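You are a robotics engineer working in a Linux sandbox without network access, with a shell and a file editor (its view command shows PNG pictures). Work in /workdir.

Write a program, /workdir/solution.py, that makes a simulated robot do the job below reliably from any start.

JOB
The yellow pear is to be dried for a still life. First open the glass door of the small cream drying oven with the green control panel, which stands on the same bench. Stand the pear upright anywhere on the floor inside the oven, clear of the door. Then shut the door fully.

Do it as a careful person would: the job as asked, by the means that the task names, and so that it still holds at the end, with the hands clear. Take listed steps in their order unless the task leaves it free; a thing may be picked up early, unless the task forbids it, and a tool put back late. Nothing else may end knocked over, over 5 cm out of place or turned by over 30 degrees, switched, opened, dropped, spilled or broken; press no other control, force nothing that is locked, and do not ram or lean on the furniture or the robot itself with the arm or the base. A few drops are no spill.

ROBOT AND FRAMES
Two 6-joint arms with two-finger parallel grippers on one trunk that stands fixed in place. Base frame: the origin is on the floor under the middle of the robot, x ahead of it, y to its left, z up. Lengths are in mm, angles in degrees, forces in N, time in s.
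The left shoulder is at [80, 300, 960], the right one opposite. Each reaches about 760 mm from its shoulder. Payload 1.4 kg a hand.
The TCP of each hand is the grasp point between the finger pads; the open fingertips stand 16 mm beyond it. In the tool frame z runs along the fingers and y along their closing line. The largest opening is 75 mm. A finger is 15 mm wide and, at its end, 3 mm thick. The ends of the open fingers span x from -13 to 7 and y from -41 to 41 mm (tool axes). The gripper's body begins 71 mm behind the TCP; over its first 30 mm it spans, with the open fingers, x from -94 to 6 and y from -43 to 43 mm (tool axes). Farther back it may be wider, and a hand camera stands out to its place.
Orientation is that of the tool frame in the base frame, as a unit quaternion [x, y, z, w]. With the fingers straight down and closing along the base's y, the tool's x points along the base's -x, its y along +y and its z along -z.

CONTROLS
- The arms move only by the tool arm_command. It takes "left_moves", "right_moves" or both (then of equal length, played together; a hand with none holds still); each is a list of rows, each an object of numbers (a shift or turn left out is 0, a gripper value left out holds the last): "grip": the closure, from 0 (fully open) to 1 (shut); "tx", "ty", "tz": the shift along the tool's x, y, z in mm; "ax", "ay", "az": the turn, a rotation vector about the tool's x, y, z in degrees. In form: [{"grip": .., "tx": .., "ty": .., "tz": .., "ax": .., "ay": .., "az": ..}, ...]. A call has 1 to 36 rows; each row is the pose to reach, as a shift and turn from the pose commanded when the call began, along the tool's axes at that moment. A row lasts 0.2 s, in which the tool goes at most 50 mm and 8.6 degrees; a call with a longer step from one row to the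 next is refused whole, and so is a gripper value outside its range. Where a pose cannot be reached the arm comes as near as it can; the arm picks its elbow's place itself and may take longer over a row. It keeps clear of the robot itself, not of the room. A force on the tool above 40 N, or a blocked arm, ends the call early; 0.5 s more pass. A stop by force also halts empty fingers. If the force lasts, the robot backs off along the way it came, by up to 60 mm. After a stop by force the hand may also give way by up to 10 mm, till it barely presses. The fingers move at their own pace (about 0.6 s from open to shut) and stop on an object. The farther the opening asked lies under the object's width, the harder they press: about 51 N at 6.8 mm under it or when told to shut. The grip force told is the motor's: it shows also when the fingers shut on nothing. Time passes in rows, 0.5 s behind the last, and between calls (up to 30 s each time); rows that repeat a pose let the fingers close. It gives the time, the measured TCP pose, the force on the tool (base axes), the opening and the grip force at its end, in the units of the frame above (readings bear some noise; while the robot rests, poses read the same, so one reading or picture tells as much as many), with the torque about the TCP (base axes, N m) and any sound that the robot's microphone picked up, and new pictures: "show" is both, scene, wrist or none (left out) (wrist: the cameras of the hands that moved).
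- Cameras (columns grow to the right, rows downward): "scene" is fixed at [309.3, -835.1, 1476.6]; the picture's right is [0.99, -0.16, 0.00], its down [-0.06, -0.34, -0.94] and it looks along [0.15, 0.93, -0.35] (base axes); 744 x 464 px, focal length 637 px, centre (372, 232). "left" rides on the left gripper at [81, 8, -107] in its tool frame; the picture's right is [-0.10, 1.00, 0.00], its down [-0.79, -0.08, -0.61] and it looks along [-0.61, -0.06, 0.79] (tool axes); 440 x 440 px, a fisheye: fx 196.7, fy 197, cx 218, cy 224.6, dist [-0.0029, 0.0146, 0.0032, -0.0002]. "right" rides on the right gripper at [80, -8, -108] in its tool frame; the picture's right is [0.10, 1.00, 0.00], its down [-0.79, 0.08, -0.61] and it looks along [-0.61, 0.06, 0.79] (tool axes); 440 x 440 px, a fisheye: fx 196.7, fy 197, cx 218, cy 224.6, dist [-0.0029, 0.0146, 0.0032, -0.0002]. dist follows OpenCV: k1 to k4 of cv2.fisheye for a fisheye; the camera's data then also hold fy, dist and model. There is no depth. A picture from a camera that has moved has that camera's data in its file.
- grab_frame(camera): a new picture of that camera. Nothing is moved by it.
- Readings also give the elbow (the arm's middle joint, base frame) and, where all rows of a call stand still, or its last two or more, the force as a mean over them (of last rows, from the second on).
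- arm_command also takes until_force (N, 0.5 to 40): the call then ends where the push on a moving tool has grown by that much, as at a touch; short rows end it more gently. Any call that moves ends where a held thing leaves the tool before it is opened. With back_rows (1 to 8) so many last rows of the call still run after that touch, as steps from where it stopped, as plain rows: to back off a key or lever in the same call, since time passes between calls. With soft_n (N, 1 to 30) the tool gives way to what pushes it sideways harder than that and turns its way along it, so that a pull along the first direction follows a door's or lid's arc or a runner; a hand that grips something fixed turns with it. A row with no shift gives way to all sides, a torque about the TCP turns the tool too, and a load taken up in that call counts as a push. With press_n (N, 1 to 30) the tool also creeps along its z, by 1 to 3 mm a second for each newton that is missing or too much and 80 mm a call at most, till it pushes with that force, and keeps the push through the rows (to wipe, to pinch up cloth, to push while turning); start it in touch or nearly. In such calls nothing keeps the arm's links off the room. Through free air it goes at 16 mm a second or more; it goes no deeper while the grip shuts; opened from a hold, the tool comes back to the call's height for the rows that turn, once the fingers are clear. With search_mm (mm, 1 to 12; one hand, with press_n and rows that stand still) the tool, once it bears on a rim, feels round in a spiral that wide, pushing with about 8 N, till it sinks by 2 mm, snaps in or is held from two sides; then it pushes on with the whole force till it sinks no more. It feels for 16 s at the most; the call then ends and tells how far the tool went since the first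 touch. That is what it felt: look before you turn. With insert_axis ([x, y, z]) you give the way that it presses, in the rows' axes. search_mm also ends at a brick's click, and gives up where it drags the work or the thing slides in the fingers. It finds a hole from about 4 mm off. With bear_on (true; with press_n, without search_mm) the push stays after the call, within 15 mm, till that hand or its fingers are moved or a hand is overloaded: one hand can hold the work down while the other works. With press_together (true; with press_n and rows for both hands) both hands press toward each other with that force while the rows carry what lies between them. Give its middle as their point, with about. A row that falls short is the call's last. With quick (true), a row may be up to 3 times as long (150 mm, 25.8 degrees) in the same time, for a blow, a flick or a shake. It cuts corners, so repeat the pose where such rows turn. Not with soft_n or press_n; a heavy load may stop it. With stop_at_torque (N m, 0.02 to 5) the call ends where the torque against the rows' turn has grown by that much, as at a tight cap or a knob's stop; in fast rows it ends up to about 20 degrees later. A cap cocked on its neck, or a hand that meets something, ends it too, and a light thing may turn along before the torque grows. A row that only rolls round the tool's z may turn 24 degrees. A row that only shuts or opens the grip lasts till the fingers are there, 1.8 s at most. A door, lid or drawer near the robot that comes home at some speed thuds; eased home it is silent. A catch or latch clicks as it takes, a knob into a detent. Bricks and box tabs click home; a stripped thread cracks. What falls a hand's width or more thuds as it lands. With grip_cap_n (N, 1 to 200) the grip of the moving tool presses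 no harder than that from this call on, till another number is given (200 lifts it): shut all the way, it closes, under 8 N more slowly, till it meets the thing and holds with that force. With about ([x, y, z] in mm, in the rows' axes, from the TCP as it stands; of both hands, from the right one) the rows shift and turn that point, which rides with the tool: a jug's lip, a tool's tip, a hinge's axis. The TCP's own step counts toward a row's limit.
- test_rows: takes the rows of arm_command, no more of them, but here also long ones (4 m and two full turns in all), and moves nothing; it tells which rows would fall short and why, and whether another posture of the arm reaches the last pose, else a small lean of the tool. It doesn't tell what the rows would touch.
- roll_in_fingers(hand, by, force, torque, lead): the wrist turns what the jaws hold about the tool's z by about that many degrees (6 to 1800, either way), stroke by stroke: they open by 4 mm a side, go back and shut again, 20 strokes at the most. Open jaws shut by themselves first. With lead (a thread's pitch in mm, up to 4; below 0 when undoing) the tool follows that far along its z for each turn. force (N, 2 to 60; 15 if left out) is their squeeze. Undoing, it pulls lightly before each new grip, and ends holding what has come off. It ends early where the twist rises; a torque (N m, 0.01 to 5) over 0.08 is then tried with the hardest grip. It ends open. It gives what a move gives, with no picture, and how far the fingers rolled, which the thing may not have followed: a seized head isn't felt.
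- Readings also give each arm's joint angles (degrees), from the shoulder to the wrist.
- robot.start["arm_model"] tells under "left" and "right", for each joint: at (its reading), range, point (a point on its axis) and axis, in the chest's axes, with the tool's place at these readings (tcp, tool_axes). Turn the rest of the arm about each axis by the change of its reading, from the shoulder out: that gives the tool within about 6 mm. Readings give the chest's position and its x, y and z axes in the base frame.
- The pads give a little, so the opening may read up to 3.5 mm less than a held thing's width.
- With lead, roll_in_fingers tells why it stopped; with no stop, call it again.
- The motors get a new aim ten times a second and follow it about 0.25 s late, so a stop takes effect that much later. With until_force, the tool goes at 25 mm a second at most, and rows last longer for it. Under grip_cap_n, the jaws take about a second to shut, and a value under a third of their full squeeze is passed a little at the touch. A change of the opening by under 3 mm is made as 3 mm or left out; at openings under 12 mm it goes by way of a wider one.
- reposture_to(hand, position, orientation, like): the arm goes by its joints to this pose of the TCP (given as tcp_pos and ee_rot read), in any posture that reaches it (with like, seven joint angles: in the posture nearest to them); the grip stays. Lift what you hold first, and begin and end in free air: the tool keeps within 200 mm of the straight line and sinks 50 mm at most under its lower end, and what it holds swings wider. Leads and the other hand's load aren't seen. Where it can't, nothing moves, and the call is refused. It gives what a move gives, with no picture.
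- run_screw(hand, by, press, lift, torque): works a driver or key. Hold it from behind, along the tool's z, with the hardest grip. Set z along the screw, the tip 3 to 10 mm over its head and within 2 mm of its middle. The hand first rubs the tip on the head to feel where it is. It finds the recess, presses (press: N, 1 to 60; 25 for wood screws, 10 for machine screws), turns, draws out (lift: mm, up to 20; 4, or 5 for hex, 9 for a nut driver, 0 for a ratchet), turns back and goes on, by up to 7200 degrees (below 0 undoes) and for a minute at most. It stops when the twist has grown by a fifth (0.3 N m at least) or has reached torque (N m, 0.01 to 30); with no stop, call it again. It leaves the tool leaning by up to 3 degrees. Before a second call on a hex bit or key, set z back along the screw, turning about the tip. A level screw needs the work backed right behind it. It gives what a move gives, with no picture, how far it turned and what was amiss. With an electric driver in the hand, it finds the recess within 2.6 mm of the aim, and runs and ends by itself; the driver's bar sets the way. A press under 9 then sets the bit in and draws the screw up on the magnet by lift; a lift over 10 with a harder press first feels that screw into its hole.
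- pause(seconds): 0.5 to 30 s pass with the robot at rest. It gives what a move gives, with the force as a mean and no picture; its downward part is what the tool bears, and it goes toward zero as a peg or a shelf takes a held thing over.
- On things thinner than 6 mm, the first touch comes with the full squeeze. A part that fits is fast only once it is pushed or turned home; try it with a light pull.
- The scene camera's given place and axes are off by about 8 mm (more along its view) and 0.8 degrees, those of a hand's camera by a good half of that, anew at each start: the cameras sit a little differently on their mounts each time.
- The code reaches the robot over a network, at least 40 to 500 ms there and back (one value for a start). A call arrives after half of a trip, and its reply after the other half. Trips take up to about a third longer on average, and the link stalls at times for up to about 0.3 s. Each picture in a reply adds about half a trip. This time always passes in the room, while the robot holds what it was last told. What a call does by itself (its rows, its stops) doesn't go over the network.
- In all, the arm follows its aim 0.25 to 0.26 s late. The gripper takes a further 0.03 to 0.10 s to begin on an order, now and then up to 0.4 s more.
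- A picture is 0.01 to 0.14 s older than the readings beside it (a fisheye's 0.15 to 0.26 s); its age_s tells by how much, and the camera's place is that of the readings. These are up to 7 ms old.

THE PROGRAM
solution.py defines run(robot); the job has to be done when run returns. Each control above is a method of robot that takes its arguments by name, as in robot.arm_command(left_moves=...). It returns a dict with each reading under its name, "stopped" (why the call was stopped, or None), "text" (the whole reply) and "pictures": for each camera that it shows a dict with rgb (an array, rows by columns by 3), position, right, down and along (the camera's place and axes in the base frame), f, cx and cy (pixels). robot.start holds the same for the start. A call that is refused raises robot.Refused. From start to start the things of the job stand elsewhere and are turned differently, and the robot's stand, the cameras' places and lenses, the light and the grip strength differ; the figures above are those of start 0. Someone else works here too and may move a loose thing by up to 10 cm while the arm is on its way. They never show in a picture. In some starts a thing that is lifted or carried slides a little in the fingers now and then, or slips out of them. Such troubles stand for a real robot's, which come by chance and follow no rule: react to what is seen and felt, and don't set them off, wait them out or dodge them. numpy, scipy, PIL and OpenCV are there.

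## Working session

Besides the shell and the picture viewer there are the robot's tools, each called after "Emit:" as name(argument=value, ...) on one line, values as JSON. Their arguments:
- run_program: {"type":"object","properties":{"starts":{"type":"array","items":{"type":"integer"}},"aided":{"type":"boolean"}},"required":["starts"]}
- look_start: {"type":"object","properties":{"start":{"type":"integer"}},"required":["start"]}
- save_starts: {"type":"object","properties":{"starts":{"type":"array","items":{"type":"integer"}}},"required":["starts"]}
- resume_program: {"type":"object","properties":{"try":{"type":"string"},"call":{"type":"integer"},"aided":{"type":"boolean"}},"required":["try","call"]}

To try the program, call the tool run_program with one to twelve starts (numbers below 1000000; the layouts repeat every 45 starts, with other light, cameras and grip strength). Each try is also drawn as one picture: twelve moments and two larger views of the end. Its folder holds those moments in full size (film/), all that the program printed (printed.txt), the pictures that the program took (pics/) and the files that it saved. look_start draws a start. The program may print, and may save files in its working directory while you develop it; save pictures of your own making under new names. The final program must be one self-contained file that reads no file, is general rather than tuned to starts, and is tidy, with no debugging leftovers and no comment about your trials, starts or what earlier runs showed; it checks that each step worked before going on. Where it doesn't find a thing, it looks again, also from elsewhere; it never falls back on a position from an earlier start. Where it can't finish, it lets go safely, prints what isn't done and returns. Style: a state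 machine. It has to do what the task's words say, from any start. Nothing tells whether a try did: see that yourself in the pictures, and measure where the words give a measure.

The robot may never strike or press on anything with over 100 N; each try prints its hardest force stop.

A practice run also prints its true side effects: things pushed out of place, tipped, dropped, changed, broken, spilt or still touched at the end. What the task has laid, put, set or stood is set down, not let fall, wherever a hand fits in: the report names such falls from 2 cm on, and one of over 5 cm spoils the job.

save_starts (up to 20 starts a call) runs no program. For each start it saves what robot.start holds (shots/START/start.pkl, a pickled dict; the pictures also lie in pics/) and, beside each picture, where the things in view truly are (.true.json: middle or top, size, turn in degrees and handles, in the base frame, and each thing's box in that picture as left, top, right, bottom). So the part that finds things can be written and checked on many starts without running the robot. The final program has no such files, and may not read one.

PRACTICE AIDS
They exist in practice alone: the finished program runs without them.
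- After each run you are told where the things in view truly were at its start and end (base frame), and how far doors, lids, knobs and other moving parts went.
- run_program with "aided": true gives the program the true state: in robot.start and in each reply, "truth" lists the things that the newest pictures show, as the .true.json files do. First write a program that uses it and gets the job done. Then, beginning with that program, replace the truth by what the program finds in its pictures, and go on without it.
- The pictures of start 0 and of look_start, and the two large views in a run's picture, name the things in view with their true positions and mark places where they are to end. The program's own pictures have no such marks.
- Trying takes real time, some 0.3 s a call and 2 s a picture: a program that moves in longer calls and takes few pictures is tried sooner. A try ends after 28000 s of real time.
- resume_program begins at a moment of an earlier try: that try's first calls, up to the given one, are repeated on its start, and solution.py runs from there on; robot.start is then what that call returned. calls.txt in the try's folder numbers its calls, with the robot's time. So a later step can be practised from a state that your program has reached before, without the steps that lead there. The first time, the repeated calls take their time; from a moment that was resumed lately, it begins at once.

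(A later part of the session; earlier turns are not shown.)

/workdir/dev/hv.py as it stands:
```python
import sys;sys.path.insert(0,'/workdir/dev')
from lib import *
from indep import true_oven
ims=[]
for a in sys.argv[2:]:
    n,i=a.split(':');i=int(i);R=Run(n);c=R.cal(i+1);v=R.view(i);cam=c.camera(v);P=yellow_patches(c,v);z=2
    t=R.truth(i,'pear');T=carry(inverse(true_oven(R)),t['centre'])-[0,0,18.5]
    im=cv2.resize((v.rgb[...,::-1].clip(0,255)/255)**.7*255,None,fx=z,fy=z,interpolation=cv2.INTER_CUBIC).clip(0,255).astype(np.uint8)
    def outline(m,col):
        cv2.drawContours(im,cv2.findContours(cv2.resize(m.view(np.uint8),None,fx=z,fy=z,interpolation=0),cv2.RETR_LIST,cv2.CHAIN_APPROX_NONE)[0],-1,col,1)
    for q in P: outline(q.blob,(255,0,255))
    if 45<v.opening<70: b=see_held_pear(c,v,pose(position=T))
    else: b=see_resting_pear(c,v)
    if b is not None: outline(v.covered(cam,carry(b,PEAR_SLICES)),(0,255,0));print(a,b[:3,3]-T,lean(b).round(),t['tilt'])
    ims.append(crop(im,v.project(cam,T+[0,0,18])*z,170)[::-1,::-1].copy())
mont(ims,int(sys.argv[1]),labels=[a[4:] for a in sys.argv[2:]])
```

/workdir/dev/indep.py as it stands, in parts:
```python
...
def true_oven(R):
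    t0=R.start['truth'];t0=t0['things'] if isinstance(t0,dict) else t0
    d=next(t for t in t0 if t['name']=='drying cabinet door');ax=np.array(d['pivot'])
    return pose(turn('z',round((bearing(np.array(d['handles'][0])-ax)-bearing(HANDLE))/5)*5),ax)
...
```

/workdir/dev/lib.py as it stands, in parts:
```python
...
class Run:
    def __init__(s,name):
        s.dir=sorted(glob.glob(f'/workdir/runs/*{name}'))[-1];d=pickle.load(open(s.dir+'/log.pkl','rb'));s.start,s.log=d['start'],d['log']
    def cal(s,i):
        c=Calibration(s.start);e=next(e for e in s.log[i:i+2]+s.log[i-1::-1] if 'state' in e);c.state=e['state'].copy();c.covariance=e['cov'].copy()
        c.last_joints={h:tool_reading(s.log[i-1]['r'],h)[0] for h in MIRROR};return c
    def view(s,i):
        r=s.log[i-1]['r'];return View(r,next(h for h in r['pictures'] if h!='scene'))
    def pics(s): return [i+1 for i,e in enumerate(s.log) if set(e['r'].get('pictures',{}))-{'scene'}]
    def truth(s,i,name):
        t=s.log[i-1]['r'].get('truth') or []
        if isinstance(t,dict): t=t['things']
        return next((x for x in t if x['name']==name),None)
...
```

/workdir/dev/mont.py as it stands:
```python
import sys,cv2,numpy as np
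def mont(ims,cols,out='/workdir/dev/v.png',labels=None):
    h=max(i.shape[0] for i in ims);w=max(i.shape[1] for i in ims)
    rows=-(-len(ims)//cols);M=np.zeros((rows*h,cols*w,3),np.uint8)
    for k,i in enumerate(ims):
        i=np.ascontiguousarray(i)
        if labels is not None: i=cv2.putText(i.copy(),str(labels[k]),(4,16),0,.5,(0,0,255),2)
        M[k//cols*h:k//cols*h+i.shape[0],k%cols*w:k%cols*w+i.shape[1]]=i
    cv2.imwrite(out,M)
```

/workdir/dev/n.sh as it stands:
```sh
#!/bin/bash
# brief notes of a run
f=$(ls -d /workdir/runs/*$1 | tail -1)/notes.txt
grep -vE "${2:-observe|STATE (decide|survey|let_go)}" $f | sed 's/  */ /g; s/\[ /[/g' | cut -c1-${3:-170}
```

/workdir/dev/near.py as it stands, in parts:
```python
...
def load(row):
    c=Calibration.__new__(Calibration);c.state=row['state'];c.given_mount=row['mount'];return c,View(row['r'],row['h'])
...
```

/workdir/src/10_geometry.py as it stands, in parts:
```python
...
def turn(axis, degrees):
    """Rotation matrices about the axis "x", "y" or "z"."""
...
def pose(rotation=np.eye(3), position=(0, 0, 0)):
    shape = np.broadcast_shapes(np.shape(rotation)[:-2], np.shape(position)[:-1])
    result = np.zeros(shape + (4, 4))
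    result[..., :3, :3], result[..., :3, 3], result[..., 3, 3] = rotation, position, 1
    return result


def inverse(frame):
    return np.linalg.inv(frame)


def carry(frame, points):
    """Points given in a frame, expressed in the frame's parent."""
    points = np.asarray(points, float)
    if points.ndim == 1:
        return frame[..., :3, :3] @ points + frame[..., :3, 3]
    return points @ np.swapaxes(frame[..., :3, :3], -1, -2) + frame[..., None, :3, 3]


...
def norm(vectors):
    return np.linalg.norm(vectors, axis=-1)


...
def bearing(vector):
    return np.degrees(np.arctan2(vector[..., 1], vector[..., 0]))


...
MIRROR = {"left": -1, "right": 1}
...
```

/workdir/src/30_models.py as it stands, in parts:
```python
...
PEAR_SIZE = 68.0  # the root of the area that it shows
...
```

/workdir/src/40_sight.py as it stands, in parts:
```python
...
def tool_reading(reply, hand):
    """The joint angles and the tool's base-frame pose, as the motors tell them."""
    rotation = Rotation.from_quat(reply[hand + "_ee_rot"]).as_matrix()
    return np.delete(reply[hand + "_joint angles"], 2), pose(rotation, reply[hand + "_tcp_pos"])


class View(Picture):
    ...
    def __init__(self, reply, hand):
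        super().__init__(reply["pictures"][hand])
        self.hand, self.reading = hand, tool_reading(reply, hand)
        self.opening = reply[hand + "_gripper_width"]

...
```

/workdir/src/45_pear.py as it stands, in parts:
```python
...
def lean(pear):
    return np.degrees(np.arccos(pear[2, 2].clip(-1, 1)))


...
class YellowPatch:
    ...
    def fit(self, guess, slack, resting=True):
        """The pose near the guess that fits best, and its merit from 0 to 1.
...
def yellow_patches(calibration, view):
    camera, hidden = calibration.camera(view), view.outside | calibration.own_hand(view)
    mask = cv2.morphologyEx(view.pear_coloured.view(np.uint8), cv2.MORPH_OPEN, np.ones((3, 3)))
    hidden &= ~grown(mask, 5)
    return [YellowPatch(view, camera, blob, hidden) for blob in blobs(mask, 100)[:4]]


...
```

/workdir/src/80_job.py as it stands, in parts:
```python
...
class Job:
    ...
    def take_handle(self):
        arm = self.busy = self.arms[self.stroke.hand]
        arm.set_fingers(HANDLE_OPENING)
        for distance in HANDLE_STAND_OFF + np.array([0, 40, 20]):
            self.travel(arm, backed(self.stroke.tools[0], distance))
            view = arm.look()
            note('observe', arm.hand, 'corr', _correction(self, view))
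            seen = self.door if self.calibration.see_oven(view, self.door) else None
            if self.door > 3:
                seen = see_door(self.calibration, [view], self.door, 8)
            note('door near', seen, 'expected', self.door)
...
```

```bash
cd /workdir; cp -r src src_bak_2325; dev/n.sh 024_start13 | head -70; echo; dev/n.sh 024_start15 | head -70
```

```text
[0] STATE find_oven 0.0
[12] door seen 0.0 expected 0.0
[12] sight [(479, '[-149.4 -216.3 30.7]', 0), (540, '[-142.4 -215.3 29.7]', 0)] TRUE [-147.7 -217.5 29.5] 0 0.0
[12] wanted 104.0 direct False
[12] STATE take_pear 29.9
[15] sight [(250, '[-149.5 -215.2 31. ]', 0)] TRUE [-147.7 -217.5 29.5] 0 0.0
[17] sight [(193, '[-146.3 -217.9 30.9]', 0)] TRUE [-147.7 -217.5 29.5] 0 0.0
[20] gripped 62.1 17.0 [-1. -0.5 2. ] 0.0
[20] STATE carry_pear 56.5
[22] held 62.1 [-0.3 -0.3 2.2 0.2 0. -0.2] TRUE [-148.7 -217.5 51.5] 0 0.0
[22] placing [-219.9 -322.2 31.8] 0 [127. 128. 127. 128. 127. 128. 127.]
[23] !! ['carry_pear', 'travel'] stopped in row 8 (left hand): the held thing left the tool; the commanded pose is now the measured one
[24] STATE recover 65.2
[25] held 7.6 [47.9 9.5 3.6 -7.4 -4.8 8.7] TRUE [-203.9 -282.3 32.5] 21 0.0
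[32] door seen 0.0 expected 0.0
[32] sight [(456, '[-213.8 -264.1 32.5]', 113), (495, '[-191.1 -232.9 28.8]', 113)] TRUE [-240.8 -250.2 19.5] 78 0.0
[32] wanted 104.0 direct False
[32] STATE take_pear 81.3
[35] sight [(242, '[-222.6 -260.4 37.1]', 113)] TRUE [-240.8 -250.2 19.5] 78 0.0
[37] sight [(189, '[-220.4 -259.2 35.3]', 113)] TRUE [-240.8 -250.2 19.5] 78 0.0
[37] STATE recover 102.3
[42] door seen 0.0 expected 0.0
[42] sight [(454, '[-213.9 -265.1 32.3]', 113), (495, '[-191.7 -233.1 29. ]', 113)] TRUE [-240.8 -250.2 19.5] 78 0.0
[42] wanted 104.0 direct False
[42] STATE take_pear 112.6
[45] sight [(246, '[-220. -261.7 35.9]', 113)] TRUE [-240.8 -250.2 19.5] 78 0.0
[45] STATE recover 129.8
[50] door seen 0.0 expected 0.0
[50] sight [(461, '[-209.2 -268.5 30.3]', 113), (475, '[-214.6 -238.8 30.2]', 113)] TRUE [-240.8 -250.2 19.5] 78 0.0
[50] wanted 104.0 direct False
[50] STATE take_pear 140.0
[53] sight [(238, '[-220.6 -260.6 36.2]', 113)] TRUE [-240.8 -250.2 19.5] 78 0.0
[53] STATE recover 157.8
[58] door seen 0.0 expected 0.0
[58] sight [(455, '[-215.6 -264.2 32.4]', 113), (496, '[-190.4 -232.9 29. ]', 113)] TRUE [-240.8 -250.2 19.5] 78 0.0
[58] wanted 104.0 direct False
[58] STATE take_pear 167.8
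[61] sight [(251, '[-223.4 -260.5 35.6]', 113)] TRUE [-240.8 -250.2 19.5] 78 0.0
[61] STATE recover 167.8
[65] door seen 0.0 expected 0.0
[65] sight [(458, '[-213.7 -266.6 31.6]', 113), (477, '[-207.3 -247.8 30. ]', 113)] TRUE [-240.8 -250.2 19.5] 78 0.0
[65] wanted 104.0 direct False
[65] STATE take_pear 195.1
[68] sight [(190, '[-222.6 -260.3 35.8]', 113)] TRUE [-240.8 -250.2 19.5] 78 0.0
[68] STATE recover 195.1
[72] door seen 0.0 expected 0.0
[72] sight [(463, '[-210. -268.2 29.8]', 113), (475, '[-209. -249.6 30.1]', 113)] TRUE [-240.8 -250.2 19.5] 78 0.0
[72] wanted 104.0 direct False
[72] STATE take_pear 222.3
[75] sight [(244, '[-216.6 -261.4 34.9]', 113)] TRUE [-240.8 -250.2 19.5] 78 0.0
[75] STATE recover 240.1
[80] door seen 0.0 expected 0.0
[80] sight [(458, '[-211.3 -267.2 30.7]', 113), (473, '[-210.9 -250.4 30.9]', 113)] TRUE [-240.8 -250.2 19.5] 78 0.0
[80] wanted 104.0 direct False
[80] STATE take_pear 250.1
[83] sight [(192, '[-223. -260.2 35.8]', 113)] TRUE [-240.8 -250.2 19.5] 78 0.0
[83] STATE recover 250.1
[87] door seen 0.0 expected 0.0
[87] sight [(456, '[-213.5 -266.6 31.3]', 113), (472, '[-210.8 -250.9 31.9]', 113)] TRUE [-240.8 -250.2 19.5] 78 0.0
[87] wanted 104.0 direct False
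[87] STATE take_pear 278.0
[90] sight [(188, '[-223.2 -260.6 36.7]', 113)] TRUE [-240.8 -250.2 19.5] 78 0.0
[90] STATE recover 278.0
[94] door seen 0.0 expected 0.0
[94] sight [(461, '[-209.4 -269.7 29.7]', 113), (479, '[-205. -246.4 29.2]', 113)] TRUE [-240.8 -250.2 19.5] 78 0.0
[94] wanted 104.0 direct False
[94] STATE take_pear 305.2
[97] sight [(241, '[-219.8 -260.2 35.8]', 113)] TRUE [-240.8 -250.2 19.5] 78 0.0
[97] STATE recover 323.2
[102] door seen 0.0 expected 0.0

[0] STATE find_oven 0.0
[12] door seen 0.0 expected 0.0
[12] sight [(520, '[-196.2 -330.1 32.5]', 0), (440, '[-191.6 -326.7 30.7]', 0)] TRUE [-198.1 -329.3 29.5] 0 0.0
[12] wanted 104.0 direct True
[12] stroke left [0. 104.] 0.19
[12] STATE take_handle 30.3
[15] door near 0.0 expected 0.0
[18] STATE swing_door 53.0
[21] door by hand 103.3 [-278. 102.4 159.3] [-1.3, -5.9, -0.1] 9.2 None
[28] door seen 102.5 expected 103.29178598052079
[28] sight [(517, '[-197.9 -328.4 31.5]', 0), (441, '[-191. -326.8 29.6]', 0)] TRUE [-198.1 -329.3 29.5] 0 103.1
[28] wanted 103.29178598052079 direct True
[28] STATE take_pear 87.3
[31] sight [(193, '[-200.1 -329.4 32.3]', 0)] TRUE [-198.1 -329.3 29.5] 0 103.1
[34] gripped 61.8 16.8 [-2.4 -0.2 1.9] 0.0
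[34] STATE carry_pear 107.7
[36] held 61.8 [-2.3 -0.3 6.2 0.2 -2.7 -0.5] TRUE [-199.1 -330.3 51.5] 1 103.1
[36] placing [63. -123.1 78.8] -3 [122. 125. 119. 124. -1. -1. -1.]
[38] held 61.8 [11.5 4.8 -2.4 -2.5 -4. 5.2] TRUE [-46.4 -107.8 104.5] 0 103.1
[38] placing [68.3 -148.1 88.7] -10 [-1. 115. -1. 125. -1. 128. -1.]
[39] STATE set_pear_down 125.1
[40] held 61.8 [-8.9 -5. 14.6 0. 27.3 -0.8] TRUE [70.5 -144.2 115.5] 6 103.1
[40] STATE recover 126.2
[40] STATE carry_pear 126.2
[42] held 61.8 [-4.2 -1.6 -0.9 -0.3 1.3 9. ] TRUE [70.5 -145.2 116.5] 6 103.1
[42] placing [-235.3 -317.6 24.6] 3 [101. 102. 118. 100. 119. 101. 120.]
[44] STATE set_pear_down 142.9
[45] held 61.8 False TRUE [-234. -311.2 55.5] 23 103.1
[45] placing [-235.3 -317.6 24.6] 3 [101. 102. 118. 100. 119. 101. 120.]
[47] down [-0.4 -0.5 3.6 -0.2 -0.1 -0. ]
[48] unloaded [-0.5 -0.6 3. -0.7 -0.6 -0.2]
[49] lower [0.2 -0.9 2.7 -1.5 -1.2 0.1]
[53] sight [] TRUE [-247. -295.2 20.5] 58 103.1
[57] door seen 102.5 expected 103.29178598052079
[57] sight [(484, '[-234. -313. 30.6]', 113), (423, '[-230.3 -302.8 30.6]', 113)] TRUE [-247. -295.2 20.5] 58 103.1
[57] wanted 103.29178598052079 direct False
[57] STATE take_pear 170.0
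[60] sight [(174, '[-238.6 -302.9 38.7]', 113)] TRUE [-247. -295.2 20.5] 58 103.1
[60] STATE recover 170.0
[64] door seen 103.0 expected 103.29178598052079
[64] sight [(484, '[-234. -312.4 30.5]', 113), (425, '[-231.2 -303.8 30.3]', 113)] TRUE [-247. -295.2 20.5] 58 103.1
[64] wanted 103.29178598052079 direct True
[64] STATE take_pear 194.1
[67] sight [(255, '[-236.6 -304.3 37.3]', 113)] TRUE [-247. -295.2 20.5] 58 103.1
[67] STATE recover 208.2
[71] door seen 103.0 expected 103.29178598052079
[71] sight [(488, '[-232. -314. 29.1]', 113), (431, '[-231.2 -292.1 30.4]', 113)] TRUE [-247. -295.2 20.5] 58 103.1
[71] wanted 103.29178598052079 direct False
[71] STATE take_pear 218.2
[74] sight [(263, '[-237.2 -306.6 32.9]', 113)] TRUE [-247. -295.2 20.5] 58 103.1
[76] sight [(194, '[-246.1 -308.1 32.7]', 113)] TRUE [-247. -295.2 20.5] 58 103.1
[76] STATE recover 240.5
[80] door seen 103.0 expected 103.29178598052079
[80] sight [(487, '[-232.3 -312.4 29.2]', 113), (421, '[-234.1 -305. 31.9]', 113)] TRUE [-247. -295.2 20.5] 58 103.1
[80] wanted 103.29178598052079 direct False
[80] STATE take_pear 250.8
[83] sight [(268, '[-237.8 -315.6 33.9]', 113)] TRUE [-247. -295.2 20.5] 58 103.1
[83] STATE recover 267.4
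[88] door seen 103.0 expected 103.29178598052079
[88] sight [(487, '[-232.1 -312.6 29.2]', 113), (425, '[-236.2 -296.4 31.7]', 113)] TRUE [-247. -295.2 20.5] 58 103.1
[88] wanted 103.29178598052079 direct False
[88] STATE take_pear 278.8
[91] sight [(181, '[-237. -308.8 34. ]', 113)] TRUE [-247. -295.2 20.5] 58 103.1
[91] STATE recover 278.8
[95] door seen 103.0 expected 103.29178598052079
[95] sight [(486, '[-232.5 -312.4 29.5]', 113), (421, '[-233.6 -305.2 31.5]', 113)] TRUE [-247. -295.2 20.5] 58 103.1
[95] wanted 103.29178598052079 direct True
[95] STATE take_pear 304.6
[98] sight [(256, '[-236.5 -304.5 37.1]', 113)] TRUE [-247. -295.2 20.5] 58 103.1
[98] STATE recover 318.9
```

```bash
cd /workdir; cat dev/wrap.py; cat dev/indep.py | head -40; python dev/hv.py 4 024_start15:36 024_start15:38 024_start15:40 024_start15:42 024_start15:45 020_start1:86 020_start1:88 024_start13:32
```

```text
# ---- dev logging wrapper
import pickle as _pk, time as _tm, traceback as _tb, sys as _sys
np.set_printoptions(precision=1, suppress=True, linewidth=200)
LOG = []
NOTES = []
TRUE = []
def note(*a):
    NOTES.append(f'[{len(LOG)}] ' + ' '.join(str(x) for x in a) + (' TRUE ' + ' '.join(map(str, TRUE)) if TRUE and a[0] in ('sight', 'held') else ''))
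class _Proxy:
    def __init__(s, robot):
        s._r = robot; s.start = robot.start; s.Refused = robot.Refused
    def __getattr__(s, name):
        f = getattr(s._r, name)
        def call(**kw):
            r = f(**kw)
            fr = _sys._getframe(1); names = []; job = JOBS[-1] if JOBS else None
            while fr is not None and fr.f_code.co_name not in ('run', '_run'):
                names.append(fr.f_code.co_name)
                fr = fr.f_back
            e = dict(name=name, kw=kw, r=dict(r), stack=names[::-1])
            if job is not None:
                e.update(state=job.calibration.state.copy(), cov=job.calibration.covariance.copy(), door=job.door, pear=job.pear,
                         aimed={h: a.aimed_joints.copy() for h, a in job.arms.items()}, lead={h: a.rub + a.trim for h, a in job.arms.items()})
            LOG.append(e)
            for l in r['text'].split('\n'):
                if l.strip() and not l.startswith(('left_', 'right_', 'clock', 'chest', 'stops so')) and not any(w in l for w in ('allow a turn', 'picture', 'truth')): note('!!', names[::-1][:2], l[:150])
            t = r.get('truth') or []
            t = {x['name']: x for x in (t['things'] if isinstance(t, dict) else t)}
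            if r.get('pictures') and 'pear' in t:
                d = next(x for x in (s.start['truth']['things'] if isinstance(s.start['truth'], dict) else s.start['truth']) if x['name'] == 'drying cabinet door')
                ax = np.array(d['pivot']); yaw = bearing(np.array(d['handles'][0]) - ax) - bearing(HANDLE)
                TRUE[:] = [(np.array(t['pear']['centre']) - ax) @ turn('z', yaw) - [0, 0, 18.5], t['pear']['tilt'], t.get('drying cabinet door', {}).get('now')]
            return r
        return call
JOBS = []
_init = Job.__init__
def _init2(self, robot):
    _init(self, robot); JOBS.append(self)
Job.__init__ = _init2
_run = run
def run(robot):
    t = _tm.process_time()
    try:
        _run(_Proxy(robot))
    except Exception:
        print(_tb.format_exc()[-900:])
    finally:
        note('cpu', round(_tm.process_time() - t))
        _pk.dump(dict(start=dict(robot.start), log=LOG), open('log.pkl', 'wb'))
        open('notes.txt', 'w').write('\n'.join(NOTES) + '\n')
def _correction(job, view):
    import copy
    c = copy.deepcopy(job.calibration); a = c.camera(view); ok = c.see_oven(view, job.door)
    return difference(c.camera(view), a) if ok else None
# independent camera fits per view, cached: true oven known
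import sys;sys.path.insert(0,'/workdir/dev')
from lib import *
import os
def true_oven(R):
    t0=R.start['truth'];t0=t0['things'] if isinstance(t0,dict) else t0
    d=next(t for t in t0 if t['name']=='drying cabinet door');ax=np.array(d['pivot'])
    return pose(turn('z',round((bearing(np.array(d['handles'][0])-ax)-bearing(HANDLE))/5)*5),ax)
def indep(name):
    R=Run(name);f=R.dir+'/indep.pkl'
    if os.path.exists(f): return R,pickle.load(open(f,'rb'))
    O=true_oven(R);c=Calibration(R.start)
    for h in MIRROR: c.see_fingers(View(R.start,h))
    c.state[:4]=[*O[:3,3],bearing(O[:3,0])];c.covariance[:4,:4]=np.diag([15,15,15,.3])**2
    c.SLACK=np.diag([3,3,3,.6,.6,.6])**2
    out=[];seen=set()
    for i in R.pics():
        v=R.view(i);dd=R.truth(i,'drying cabinet door');door=dd['now'] if dd else R.log[i-1]['door'];door=0 if door<1 else door
        key=(v.hand,door>0,*(v.reading[0]/3).round())
        if key in seen: continue
        seen.add(key)
        n=c.see_oven(v,door)
        if not n: print(name,i,v.hand,'fail');continue
        cam=c.camera(v);hidden=v.outside|c.own_hand(v)|grown(v.pear_coloured,3)
        if door>0:
            leaf=box_outline((HANDLE[0],-DOOR_WIDTH,DOOR_BOTTOM),(DOOR_THICKNESS,0,DOOR_TOP));hidden|=v.covered(cam,[carry(door_pose(door),leaf)])
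        step,info,ag,sh=oven_edges(cam[:3,3],door==0).fit(v,cam,np.diag([40,40,40,5,5,5])**2.,hidden,np.zeros(6))
        out.append(dict(i=i,hand=v.hand,reading=v.reading,cam=nudged(cam,step),info=info,ag=ag,sh=sh,door=door,loaded=40<v.opening<70))
    d=dict(O=O,views=out,mount={h:c.given_mount[h] for h in MIRROR});pickle.dump(d,open(f,'wb'));return R,d
if __name__=='__main__':
    for n in sys.argv[1:]:
        R,d=indep(n);print(n,len(d['views']))
024_start15:36 [3.3 1.2 1.8] 2.0 1
024_start15:38 [ 0.2  3.3 -4.4] 4.0 0
024_start15:40 [14.8 -8.  -0. ] 3.0 6
024_start15:42 [ 4.7 -1.4 -2. ] 4.0 6
024_start15:45 [-2.8 -2.2 -5. ] 4.0 23
020_start1:86 [-5.1  2.3 -0.3] 12.0 15
020_start1:88 [ 4.1  1.4 -3.5] 3.0 12
024_start13:32 [48.9 18.1  9.3] 113.0 78
```

View /workdir/dev/v.png

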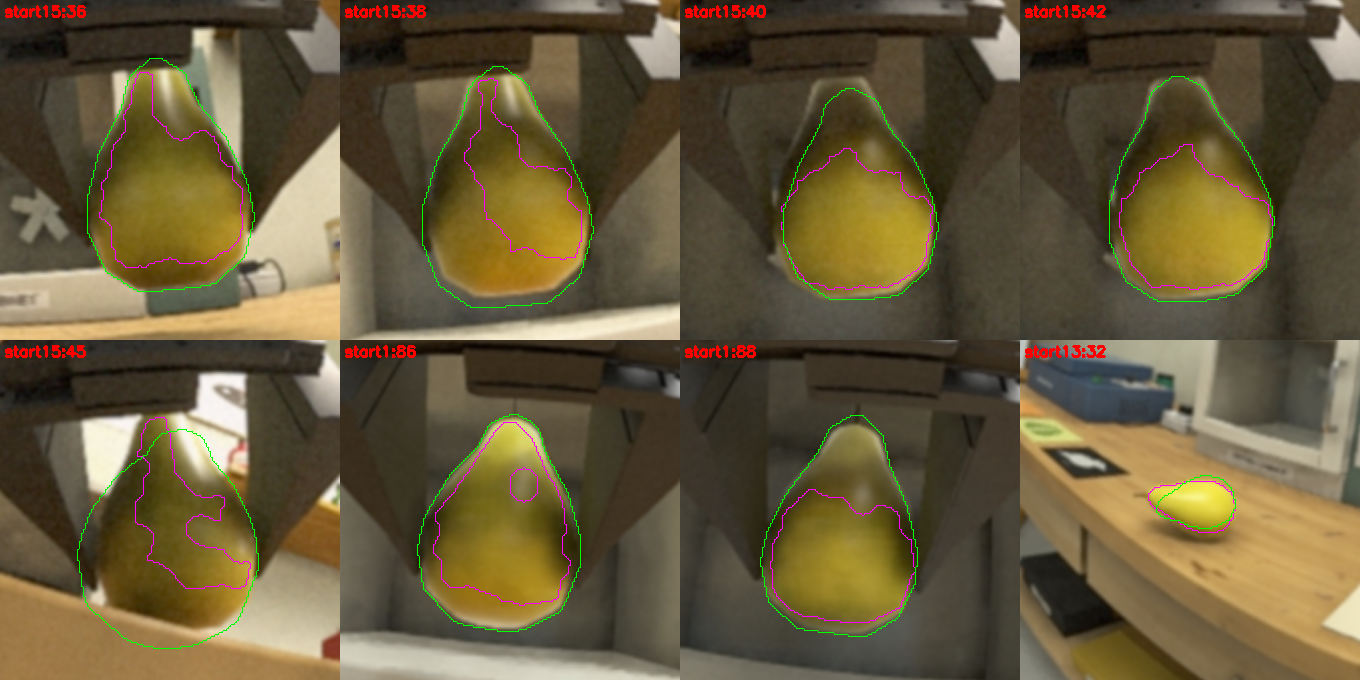

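```bash
cd /workdir; cat > dev/slides.py <<'E'
import sys;sys.path.insert(0,'/workdir/dev')
from lib import *
from indep import true_oven
for d in sorted(glob.glob('/workdir/runs/0[12]*')):
    n=d.split('/')[-1]
    if n<'016' or not glob.glob(d+'/log.pkl'): continue
    R=Run(n)
    try: O=true_oven(R)
    except Exception: continue
    line=[];w0=None
    for i,e in enumerate(R.log):
        r=e['r'];hand=next((h for h in MIRROR if h+'_moves' in e['kw']),None)
        if hand is None: continue
        w=r[hand+'_gripper_width']
        if e['stack'][-2:]==['set_fingers','send'] and e['stack'][0]=='take_pear' and w<72: w0=w;line.append(f'\n   grip[{i+1}] {w}');continue
        if w0 is None: continue
        if w>72: w0=None;continue
        t=R.truth(i+1,'pear') if r.get('pictures') else None
        s=f'{w-w0:+.1f}'
        if t:
            tool=R.cal(i+1).tool(hand,tool_reading(r,hand));p=carry(inverse(tool),carry(inverse(O),t['centre']))
            s+=f"{p.round().astype(int)}t{t['tilt']}p{np.degrees(np.arcsin(-tool[2,2])):.0f}".replace('  ',' ').replace('[ ','[')
        if t or not line[-1].startswith(s): line.append(s)
    print(n,*line)
E
python dev/slides.py | cut -c1-220
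```

```text
016_start1 
   grip[28] 58.0 -0.6 -0.6[-13  2 -12]t0p41 -0.6[-14  4 -12]t4p45 
   grip[68] 56.5 +0.0 +0.0[-15  2 -6]t0p19 
   grip[86] 56.0 +0.0 +0.0[-18  2 -4]t0p21 
   grip[104] 55.7 +0.0 +0.0[-17  2 -2]t0p21 
   grip[122] 56.0 +0.0 +0.0[-18  2 -1]t0p23 -0.6 -0.6[-21 -2 -6]t5p21 
   grip[159] 55.4 -0.3 -0.3[-12 -2 -14]t0p40 -0.3[-11  0 -12]t3p43 
   grip[183] 56.3 +0.0 +0.0[-20  1 10]t0p19 
   grip[201] 55.1 +0.0 +0.0[-17  1 -3]t0p21 +0.0[-19 -3 -8]t3p21 +0.0[-19  0 -10]t3p19
016_start17 
   grip[50] 59.5 -31.6 -59.5 
   grip[67] 58.0 -0.9 -0.9[5 -2 9]t115p19 -1.9 -1.9[6 -12 13]t117p18
016_start18 
   grip[30] 61.9 +0.0 +0.0[-16  0 -10]t1p40 +0.0[-14  2 -9]t2p42 
   grip[67] 61.2 +0.0 +0.0[-18  0  0]t0p20 +0.0[-19 -2 -3]t1p20 +0.0[-19  0 -2]t2p21
016_start2
016_start20 
   grip[20] 58.6 +0.0 +0.0[-17 -3 -10]t0p40 +0.0[-17 -4 -10]t7p47 
   grip[61] 60.3 +0.0 +0.0[-21  2  0]t0p20 +0.0[-21 -2 -1]t3p23 
   grip[82] 58.9 +0.0 +0.0[-16  2 -10]t1p34 +0.0[-15  3 -10]t2p36 
   grip[106] 58.3 +0.0 +0.0[-20  2 -2]t0p20 +0.0[-19 -2 -3]t6p25 
   grip[124] 59.4 +0.0 +0.0[-17  0 -8]t1p36 +0.0[-17  2 -10]t6p41 
   grip[149] 59.2 +0.0 +0.0[-17  2 -3]t1p20 +0.0[-17 -3 -4]t2p21 
   grip[167] 60.0 +0.0 +0.0[-17  2 -9]t1p32 +0.0[-17  3 -9]t4p35 
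   grip[191] 60.0 +0.0 +0.0[-20  3 -3]t0p19 +0.0[-19 -3 -4]t3p21 +0.0[-19 -1 -6]t3p21
016_start21 
   grip[36] 61.3 -0.2 -0.2[-16 -1 -2]t0p29 -0.6[-18 -1 -7]t1p28 -0.8[-19  3 -8]t1p27
016_start3
016_start5 
   grip[30] 60.5 -0.3 -0.3[-20 -4  2]t1p15 -0.3[-22 -3  3]t3p18 -0.7 
   grip[70] 59.5 +0.0 +0.0[-21  4 -1]t0p20 -1.1 -1.1[-21 -1 -2]t4p23 -1.1[-20 -2 -2]t4p23
020_start1 
   grip[20] 62.6 -14.2 -31.6 -39.7 -40.0 
   grip[42] 62.9 +0.0 +0.0[-8 -1 -10]t0p40 +0.0[-8 -1 -10]t4p44 
   grip[82] 60.9 +0.0 +0.0[-27 -2  8]t0p23 -2.9 -2.9[-30 -2 13]t15p25 -2.9[-32 -2 12]t12p22 -4.4
020_start17 
   grip[36] 62.7 +0.0 +0.0[-20 -3 -2]t0p20 -18.8 -62.7 -62.7[70 -20  5]t0p17 
   grip[58] 63.2 +0.0 +0.0[-13 -1 -5]t1p21 -0.1 -0.1[-14 -1 -6]t1p20 -0.1[-16 -1 -5]t1p20
020_start2 
   grip[36] 61.9 +0.0 +0.0[-16 -1 -3]t1p20 +0.0[-17 -1 -4]t3p23 +0.0[-17 -1 -5]t2p22
020_start3 
   grip[36] 62.4 +0.0 +0.0[-22 -3  4]t1p21 +0.0[-23 -3  1]t3p22 +0.0[-24 -1  1]t5p25Traceback (most recent call last):
  File "/workdir/dev/slides.py", line 21, in <module>
    tool=R.cal(i+1).tool(hand,tool_reading(r,hand));p=carry(inverse(tool),carry(inverse(O),t['centre']))
         ~~~~~^^^^^
  File "/workdir/dev/lib.py", line 16, in cal
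    c=Calibration(s.start);e=next(e for e in s.log[i:i+2]+s.log[i-1::-1] if 'state' in e);c.state=e['state'].copy();c.covariance=e['cov'].copy()
  File "/workdir/src/40_sight.py", line 38, in __init__
    views = [View(start, hand) for hand in MIRROR]
             ~~~~^^^^^^^^^^^^^
  File "/workdir/src/40_sight.py", line 15, in __init__
    super().__init__(reply["pictures"][hand])
                     ~~~~~~~~~~~~~~~~~^^^^^^
KeyError: 'right'
```

```bash
cd /workdir; sed -i "s/if n<'016' or/if n<'023' or/" dev/slides.py; python dev/slides.py | cut -c1-220
```

```text
023_start24 
   grip[18] 63.5 -0.2 -0.2[-21 -6  2]t0p15 -0.6 -0.8[-17 -4  5]t9p18 
   grip[60] 62.9 -0.2 -0.2[-18 -3 -2]t0p20 -0.2[-19 -2 -5]t1p20 -0.2[-21 -1 -4]t2p22
023_start4 
   grip[34] 61.3 +0.0 +0.0[-17  0 -5]t1p23 +0.0[-18  0 -4]t2p20 +0.0[-16  3 -4]t1p21
023_start6
023_start7 
   grip[28] 62.8 +0.0 +0.0[-15 -1 -6]t1p41 -18.0 -28.4[15 -1 22]t0p37 -29.1 -29.4 
   grip[49] 63.2 -23.8 -24.1[16 -2 10]t0p38 
   grip[68] 62.6 +0.0 +0.0[-16 -1 -8]t0p40 +0.0[-15 -3 -8]t2p38 
   grip[108] 62.5 +0.0 +0.0[-16 -2 -1]t1p20 -0.8 -0.8[-17  0 -2]t2p22 -0.8[-19 -2 -1]t1p21
023_start8 
   grip[31] 61.7 +0.0 +0.0[-13 -2 -6]t1p40 -0.8 -0.8[-9 0 -2]t6p38 
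   grip[71] 63.0 +0.0 +0.0[-17 -3 -2]t1p21 +0.0[-19 -2 -3]t2p21 +0.0[-20 -3 -2]t1p20 -0.2
023_start9 
   grip[20] 62.6 +0.0 +0.0[-15 -1 -7]t0p33 +0.0[-15  0 -6]t1p32 
   grip[60] 61.2 +0.0 +0.0[-16 -2 -2]t1p23 +0.0[-18  0 -3]t1p22 +0.0[-17 -1 -3]t3p19
024_start10 
   grip[20] 62.4 +0.0 +0.0[-12  1 -8]t1p41 +0.0[-12 -1 -9]t1p42 
   grip[61] 61.5 +0.0 +0.0[-16 -3 -2]t1p21 -0.9 -0.9[-6 -3 -3]t9p21 -0.9[-9 -3 -4]t10p20
024_start11 
   grip[20] 62.4 +0.0 +0.0[-14 -1 -4]t1p41 +0.0[-14 -3 -5]t2p38 
   grip[60] 61.5 +0.0 +0.0[-17 -2 -1]t1p21 +0.0[-19 -2 -3]t2p21 +0.0[-20 -2 -3]t1p21
024_start12 
   grip[20] 61.7 +0.0 +0.0[-16 -1 -9]t1p40 +0.0[-16 -2 -9]t1p39 
   grip[61] 62.9 +0.0 +0.0[-17 -2 -2]t1p21 +0.0[-19 -1 -3]t1p21 +0.0[-19 -1 -4]t2p22
024_start13 
   grip[20] 62.1 +0.0 +0.0[-15 -1 -9]t0p40 -20.7 -54.5[37 4 -3]t21p35 -62.1
024_start14 
   grip[20] 62.1 +0.0 +0.0[-16 -3 -4]t0p40 +0.0[-16 -1 -4]t1p41 
   grip[59] 62.6 +0.0 +0.0[-17 -3 -1]t1p20 +0.0[-20  0 -3]t1p20 +0.0[-18  2 -6]t3p24
024_start15 
   grip[34] 61.8 +0.0 +0.0[-19 -1 -1]t1p23 +0.0[-21 -2 -2]t0p22 +0.0[-22  0 -3]t6p19 +0.0[-22 -1 -3]t6p19 +0.0[-23  1 -1]t23p4
024_start19 
   grip[36] 63.0 +0.0 +0.0[-16 -2 -1]t1p21 +0.0[-18  0 -4]t2p22 +0.0[-19 -1 -4]t0p20
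024_start22 
   grip[20] 62.7 +0.0 +0.0[-22  0  1]t0p16 +0.0[-23 -1  2]t1p17 
   grip[70] 61.6 +0.0 +0.0[-17 -2 -2]t1p23 -1.1 -1.1[-16  0 -1]t3p22 -1.1[-18  0  0]t3p22
```

```bash
cd /workdir; cat > dev/fall.py <<'E'
import sys;sys.path.insert(0,'/workdir/dev')
from lib import *
from indep import true_oven
import os
rows={}
for n,ids in (('024_start13',range(28,135)),('024_start15',range(52,135)),('016_start17',range(52,66)),('020_start1',range(0))):
    R=Run(n);O=true_oven(R);k=0
    for i in R.pics():
        t=R.truth(i,'pear')
        if i not in ids or t is None or t['tilt']<40 or i+1>=len(R.log): continue
        r=R.log[i-1]['r'];h=next(h for h in r['pictures'] if h!='scene');c=R.cal(i+1);v=R.view(i)
        if v.opening<70: continue
        if k==0: print(n,t)
        k+=1
        rows[n,i]=dict(r={k:x for k,x in r.items() if k!='truth'},h=h,state=c.state,mount=c.given_mount,t=t,O=O,T=carry(inverse(O),t['centre']))
pickle.dump(rows,open('/workdir/dev/fall.pkl','wb'));print(list(rows))
E
python dev/fall.py
```

```text
024_start13 {'name': 'pear', 'centre': [444.0, 27.0, 918.0], 'size': [66.0, 66.0, 97.0], 'yaw': -171.0, 'tilt': 78, 'foot_top_z': [870.0, 965.0]}
024_start15 {'name': 'pear', 'centre': [438.0, -18.0, 919.0], 'size': [66.0, 66.0, 97.0], 'yaw': -146.0, 'tilt': 58, 'foot_top_z': [865.0, 972.0]}
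016_start17 {'name': 'pear', 'centre': [386.0, -143.0, 902.0], 'size': [66.0, 66.0, 97.0], 'yaw': 2.0, 'tilt': 113, 'foot_top_z': [853.0, 951.0]}
[('024_start13', 31), ('024_start13', 32), ('024_start13', 35), ('024_start13', 37), ('024_start13', 41), ('024_start13', 42), ('024_start13', 45), ('024_start13', 49), ('024_start13', 50), ('024_start13', 53), ('024_start13', 57), ('024_start13', 58), ('024_start13', 61), ('024_start13', 64), ('024_start13', 65), ('024_start13', 68), ('024_start13', 71), ('024_start13', 72), ('024_start13', 75), ('024_start13', 79), ('024_start13', 80), ('024_start13', 83), ('024_start13', 86), ('024_start13', 87), ('024_start13', 90), ('024_start13', 93), ('024_start13', 94), ('024_start13', 97), ('024_start13', 101), ('024_start13', 102), ('024_start13', 105), ('024_start15', 53), ('024_start15', 56), ('024_start15', 57), ('024_start15', 60), ('024_start15', 63), ('024_start15', 64), ('024_start15', 67), ('024_start15', 70), ('024_start15', 71), ('024_start15', 74), ('024_start15', 76), ('024_start15', 79), ('024_start15', 80), ('024_start15', 83), ('024_start15', 87), ('024_start15', 88), ('024_start15', 91), ('024_start15', 94), ('024_start15', 95), ('024_start15', 98), ('024_start15', 101), ('024_start15', 102), ('024_start15', 105), ('024_start15', 108), ('024_start15', 109), ('024_start15', 112), ('024_start15', 115), ('024_start15', 116), ('024_start15', 119), ('024_start15', 123), ('024_start15', 124), ('024_start15', 127), ('016_start17', 58), ('016_start17', 59), ('016_start17', 62), ('016_start17', 64)]
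```

```bash
cd /workdir; cat > dev/fall2.py <<'E'
import sys;sys.path.insert(0,'/workdir/dev')
from lib import *
from near import load
rows=pickle.load(open('/workdir/dev/fall.pkl','rb'))
keys=[k for k in rows if k[1] in {'024_start13':(31,32,35,37,45,53,68,71,72),'024_start15':(53,56,57,60,67,74,76,83,91),'016_start17':(58,59,62,64)}[k[0]]]
for k in keys:
    row=rows[k];c,v=load(row);P=yellow_patches(c,v)
    if not P: print(k,'none');continue
    p=P[0];T=row['T'];t0=time.time()
    reach=(38-p.eye[2])/p.middle[2] if p.middle[2]<-0.2 else PEAR_SIZE*v.focal[0]/np.sqrt(p.blob.sum())
    spot=p.eye+reach*p.middle;spot[2]=32
    fits=[]
    for h in range(0,360,45):
        g=pose(turn('z',h)@turn('y',90),spot-10*turn('z',h)[:,0])
        pear,m=p.fit(g,np.array([60,60,3,25,25,40]))
        fits.append((m,bearing(pear[:3,2]),lean(pear),carry(pear,[0,0,18.5])-T))
    fits.sort(key=lambda f:-f[0]);out=[]
    for f in fits:
        if all(abs((f[1]-o[1]+180)%360-180)>15 or abs(f[2]-o[2])>12 for o in out): out.append(f)
    print(k,row['h'][0],int(norm(T-p.eye)),'view',int(bearing(p.middle)),int(np.degrees(np.arcsin(-p.middle[2]))),'|',' | '.join(f'{m:.2f} h{h:.0f} l{l:.0f} {e.round().astype(int)}' for m,h,l,e in out[:3]),round(time.time()-t0,1))
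E
python dev/fall2.py
```

```text
('024_start13', 31) l 428 view -38 25 | 0.90 h136 l93 [ 9  3 -5] | 0.90 h-63 l105 [ 36 -31 -11] | 0.89 h-18 l114 [ 41 -18 -13] 0.4
('024_start13', 32) r 448 view 42 23 | 0.77 h147 l78 [20 16 -5] | 0.65 h-99 l56 [  8 -14   7] | 0.63 h120 l94 [ 41  34 -13] 0.5
('024_start13', 35) l 224 view -29 27 | 0.94 h144 l92 [ 3  1 -2] | 0.93 h-49 l101 [ 30 -24  -5] | 0.91 h-14 l95 [ 37 -14  -3] 0.5
('024_start13', 37) l 170 view -47 20 | 0.89 h148 l77 [2 5 3] | 0.86 h-19 l102 [ 33 -10  -5] | 0.85 h-91 l121 [ 18 -23 -12] 0.6
('024_start13', 45) l 226 view -13 27 | 0.89 h152 l88 [0 0 0] | 0.88 h37 l135 [ 31  -1 -16] | 0.84 h-37 l108 [ 36 -21  -8] 0.7
('024_start13', 53) l 219 view -10 27 | 0.91 h150 l76 [2 0 3] | 0.86 h37 l128 [ 33   0 -14] | 0.85 h-13 l92 [ 36 -13  -1] 0.6
('024_start13', 68) r 190 view 84 71 | 0.96 h150 l82 [ 2  0 -1] | 0.87 h162 l50 [ 5 -4  7] | 0.65 h-11 l59 [17 -9  9] 0.7
('024_start13', 71) l 428 view -38 25 | 0.95 h146 l89 [ 8 -2 -5] | 0.93 h-47 l93 [ 35 -25  -6] | 0.92 h-10 l115 [ 46 -20 -16] 0.4
('024_start13', 72) r 449 view 41 23 | 0.86 h146 l80 [11  8 -2] | 0.64 h-98 l55 [  6 -13   7] | 0.58 h-9 l81 [18  1 -1] 0.5
('024_start15', 53) l 188 view -11 -34 | 0.24 h127 l73 [-1 -1 -2] | 0.21 h-133 l101 [-17  19 -11] | 0.14 h-62 l85 [ 11 -23  -6] 0.5
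('024_start15', 56) l 462 view -44 23 | 0.72 h-46 l108 [ 23 -29 -13] | 0.71 h130 l82 [-2 -1 -5] | 0.71 h-66 l106 [ 20 -34 -14] 0.5
('024_start15', 57) r 412 view 38 26 | 0.82 h105 l67 [6 5 1] | 0.81 h129 l57 [ 9  6 -1] | 0.67 h-180 l78 [ -9 -10  -2] 0.5
('024_start15', 60) r 172 view -48 82 | 0.88 h124 l71 [-2  6  3] | 0.83 h122 l99 [-2  7 -3] | 0.67 h-93 l75 [ 2 -9  0] 0.8
('024_start15', 67) l 251 view -99 69 | 0.90 h121 l55 [ 1  5 11] | 0.88 h132 l88 [-3  3 -5] | 0.82 h156 l130 [ -4  -1 -12] 0.6
('024_start15', 74) l 250 view -17 25 | 0.87 h18 l90 [23 -4 -5] | 0.77 h-51 l109 [ 13 -22  -9] | 0.71 h162 l84 [-20  -1   0] 0.5
('024_start15', 76) l 197 view 29 19 | 0.91 h111 l61 [-1  4  2] | 0.66 h50 l96 [11  2 -7] | 0.63 h-95 l98 [ 16 -14 -11] 0.5
('024_start15', 83) l 249 view -92 23 | 0.79 h-141 l99 [ -5 -33  -9] | 0.70 h71 l68 [13  4  4] | 0.68 h140 l78 [-5 -8 -2] 0.5
('024_start15', 91) r 179 view 111 78 | 0.93 h122 l75 [0 3 2] | 0.92 h124 l59 [1 1 5] | 0.73 h113 l108 [ 2  4 -8] 0.7
('016_start17', 58) l 517 view -56 23 | 0.90 h-154 l121 [-1 -8  0] | 0.89 h175 l103 [-7  2  6] | 0.48 h-14 l71 [-22  43  17] 0.5
('016_start17', 59) r 340 view 27 36 | 0.94 h180 l113 [-6  1  3] | 0.86 h143 l148 [ 1  5 -3] | 0.65 h6 l83 [23  1 14] 0.7
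('016_start17', 62) l 258 view -51 1 | 0.92 h177 l111 [-12   5   3] | 0.86 h-121 l118 [-6 -6  0] | 0.57 h-30 l94 [-4 24  3] 0.6
('016_start17', 64) l 180 view -57 -3 | 0.93 h-176 l113 [-6  1  1] | 0.90 h-159 l114 [-5 -4  1] | 0.70 h89 l87 [-20  20   9] 0.7
```

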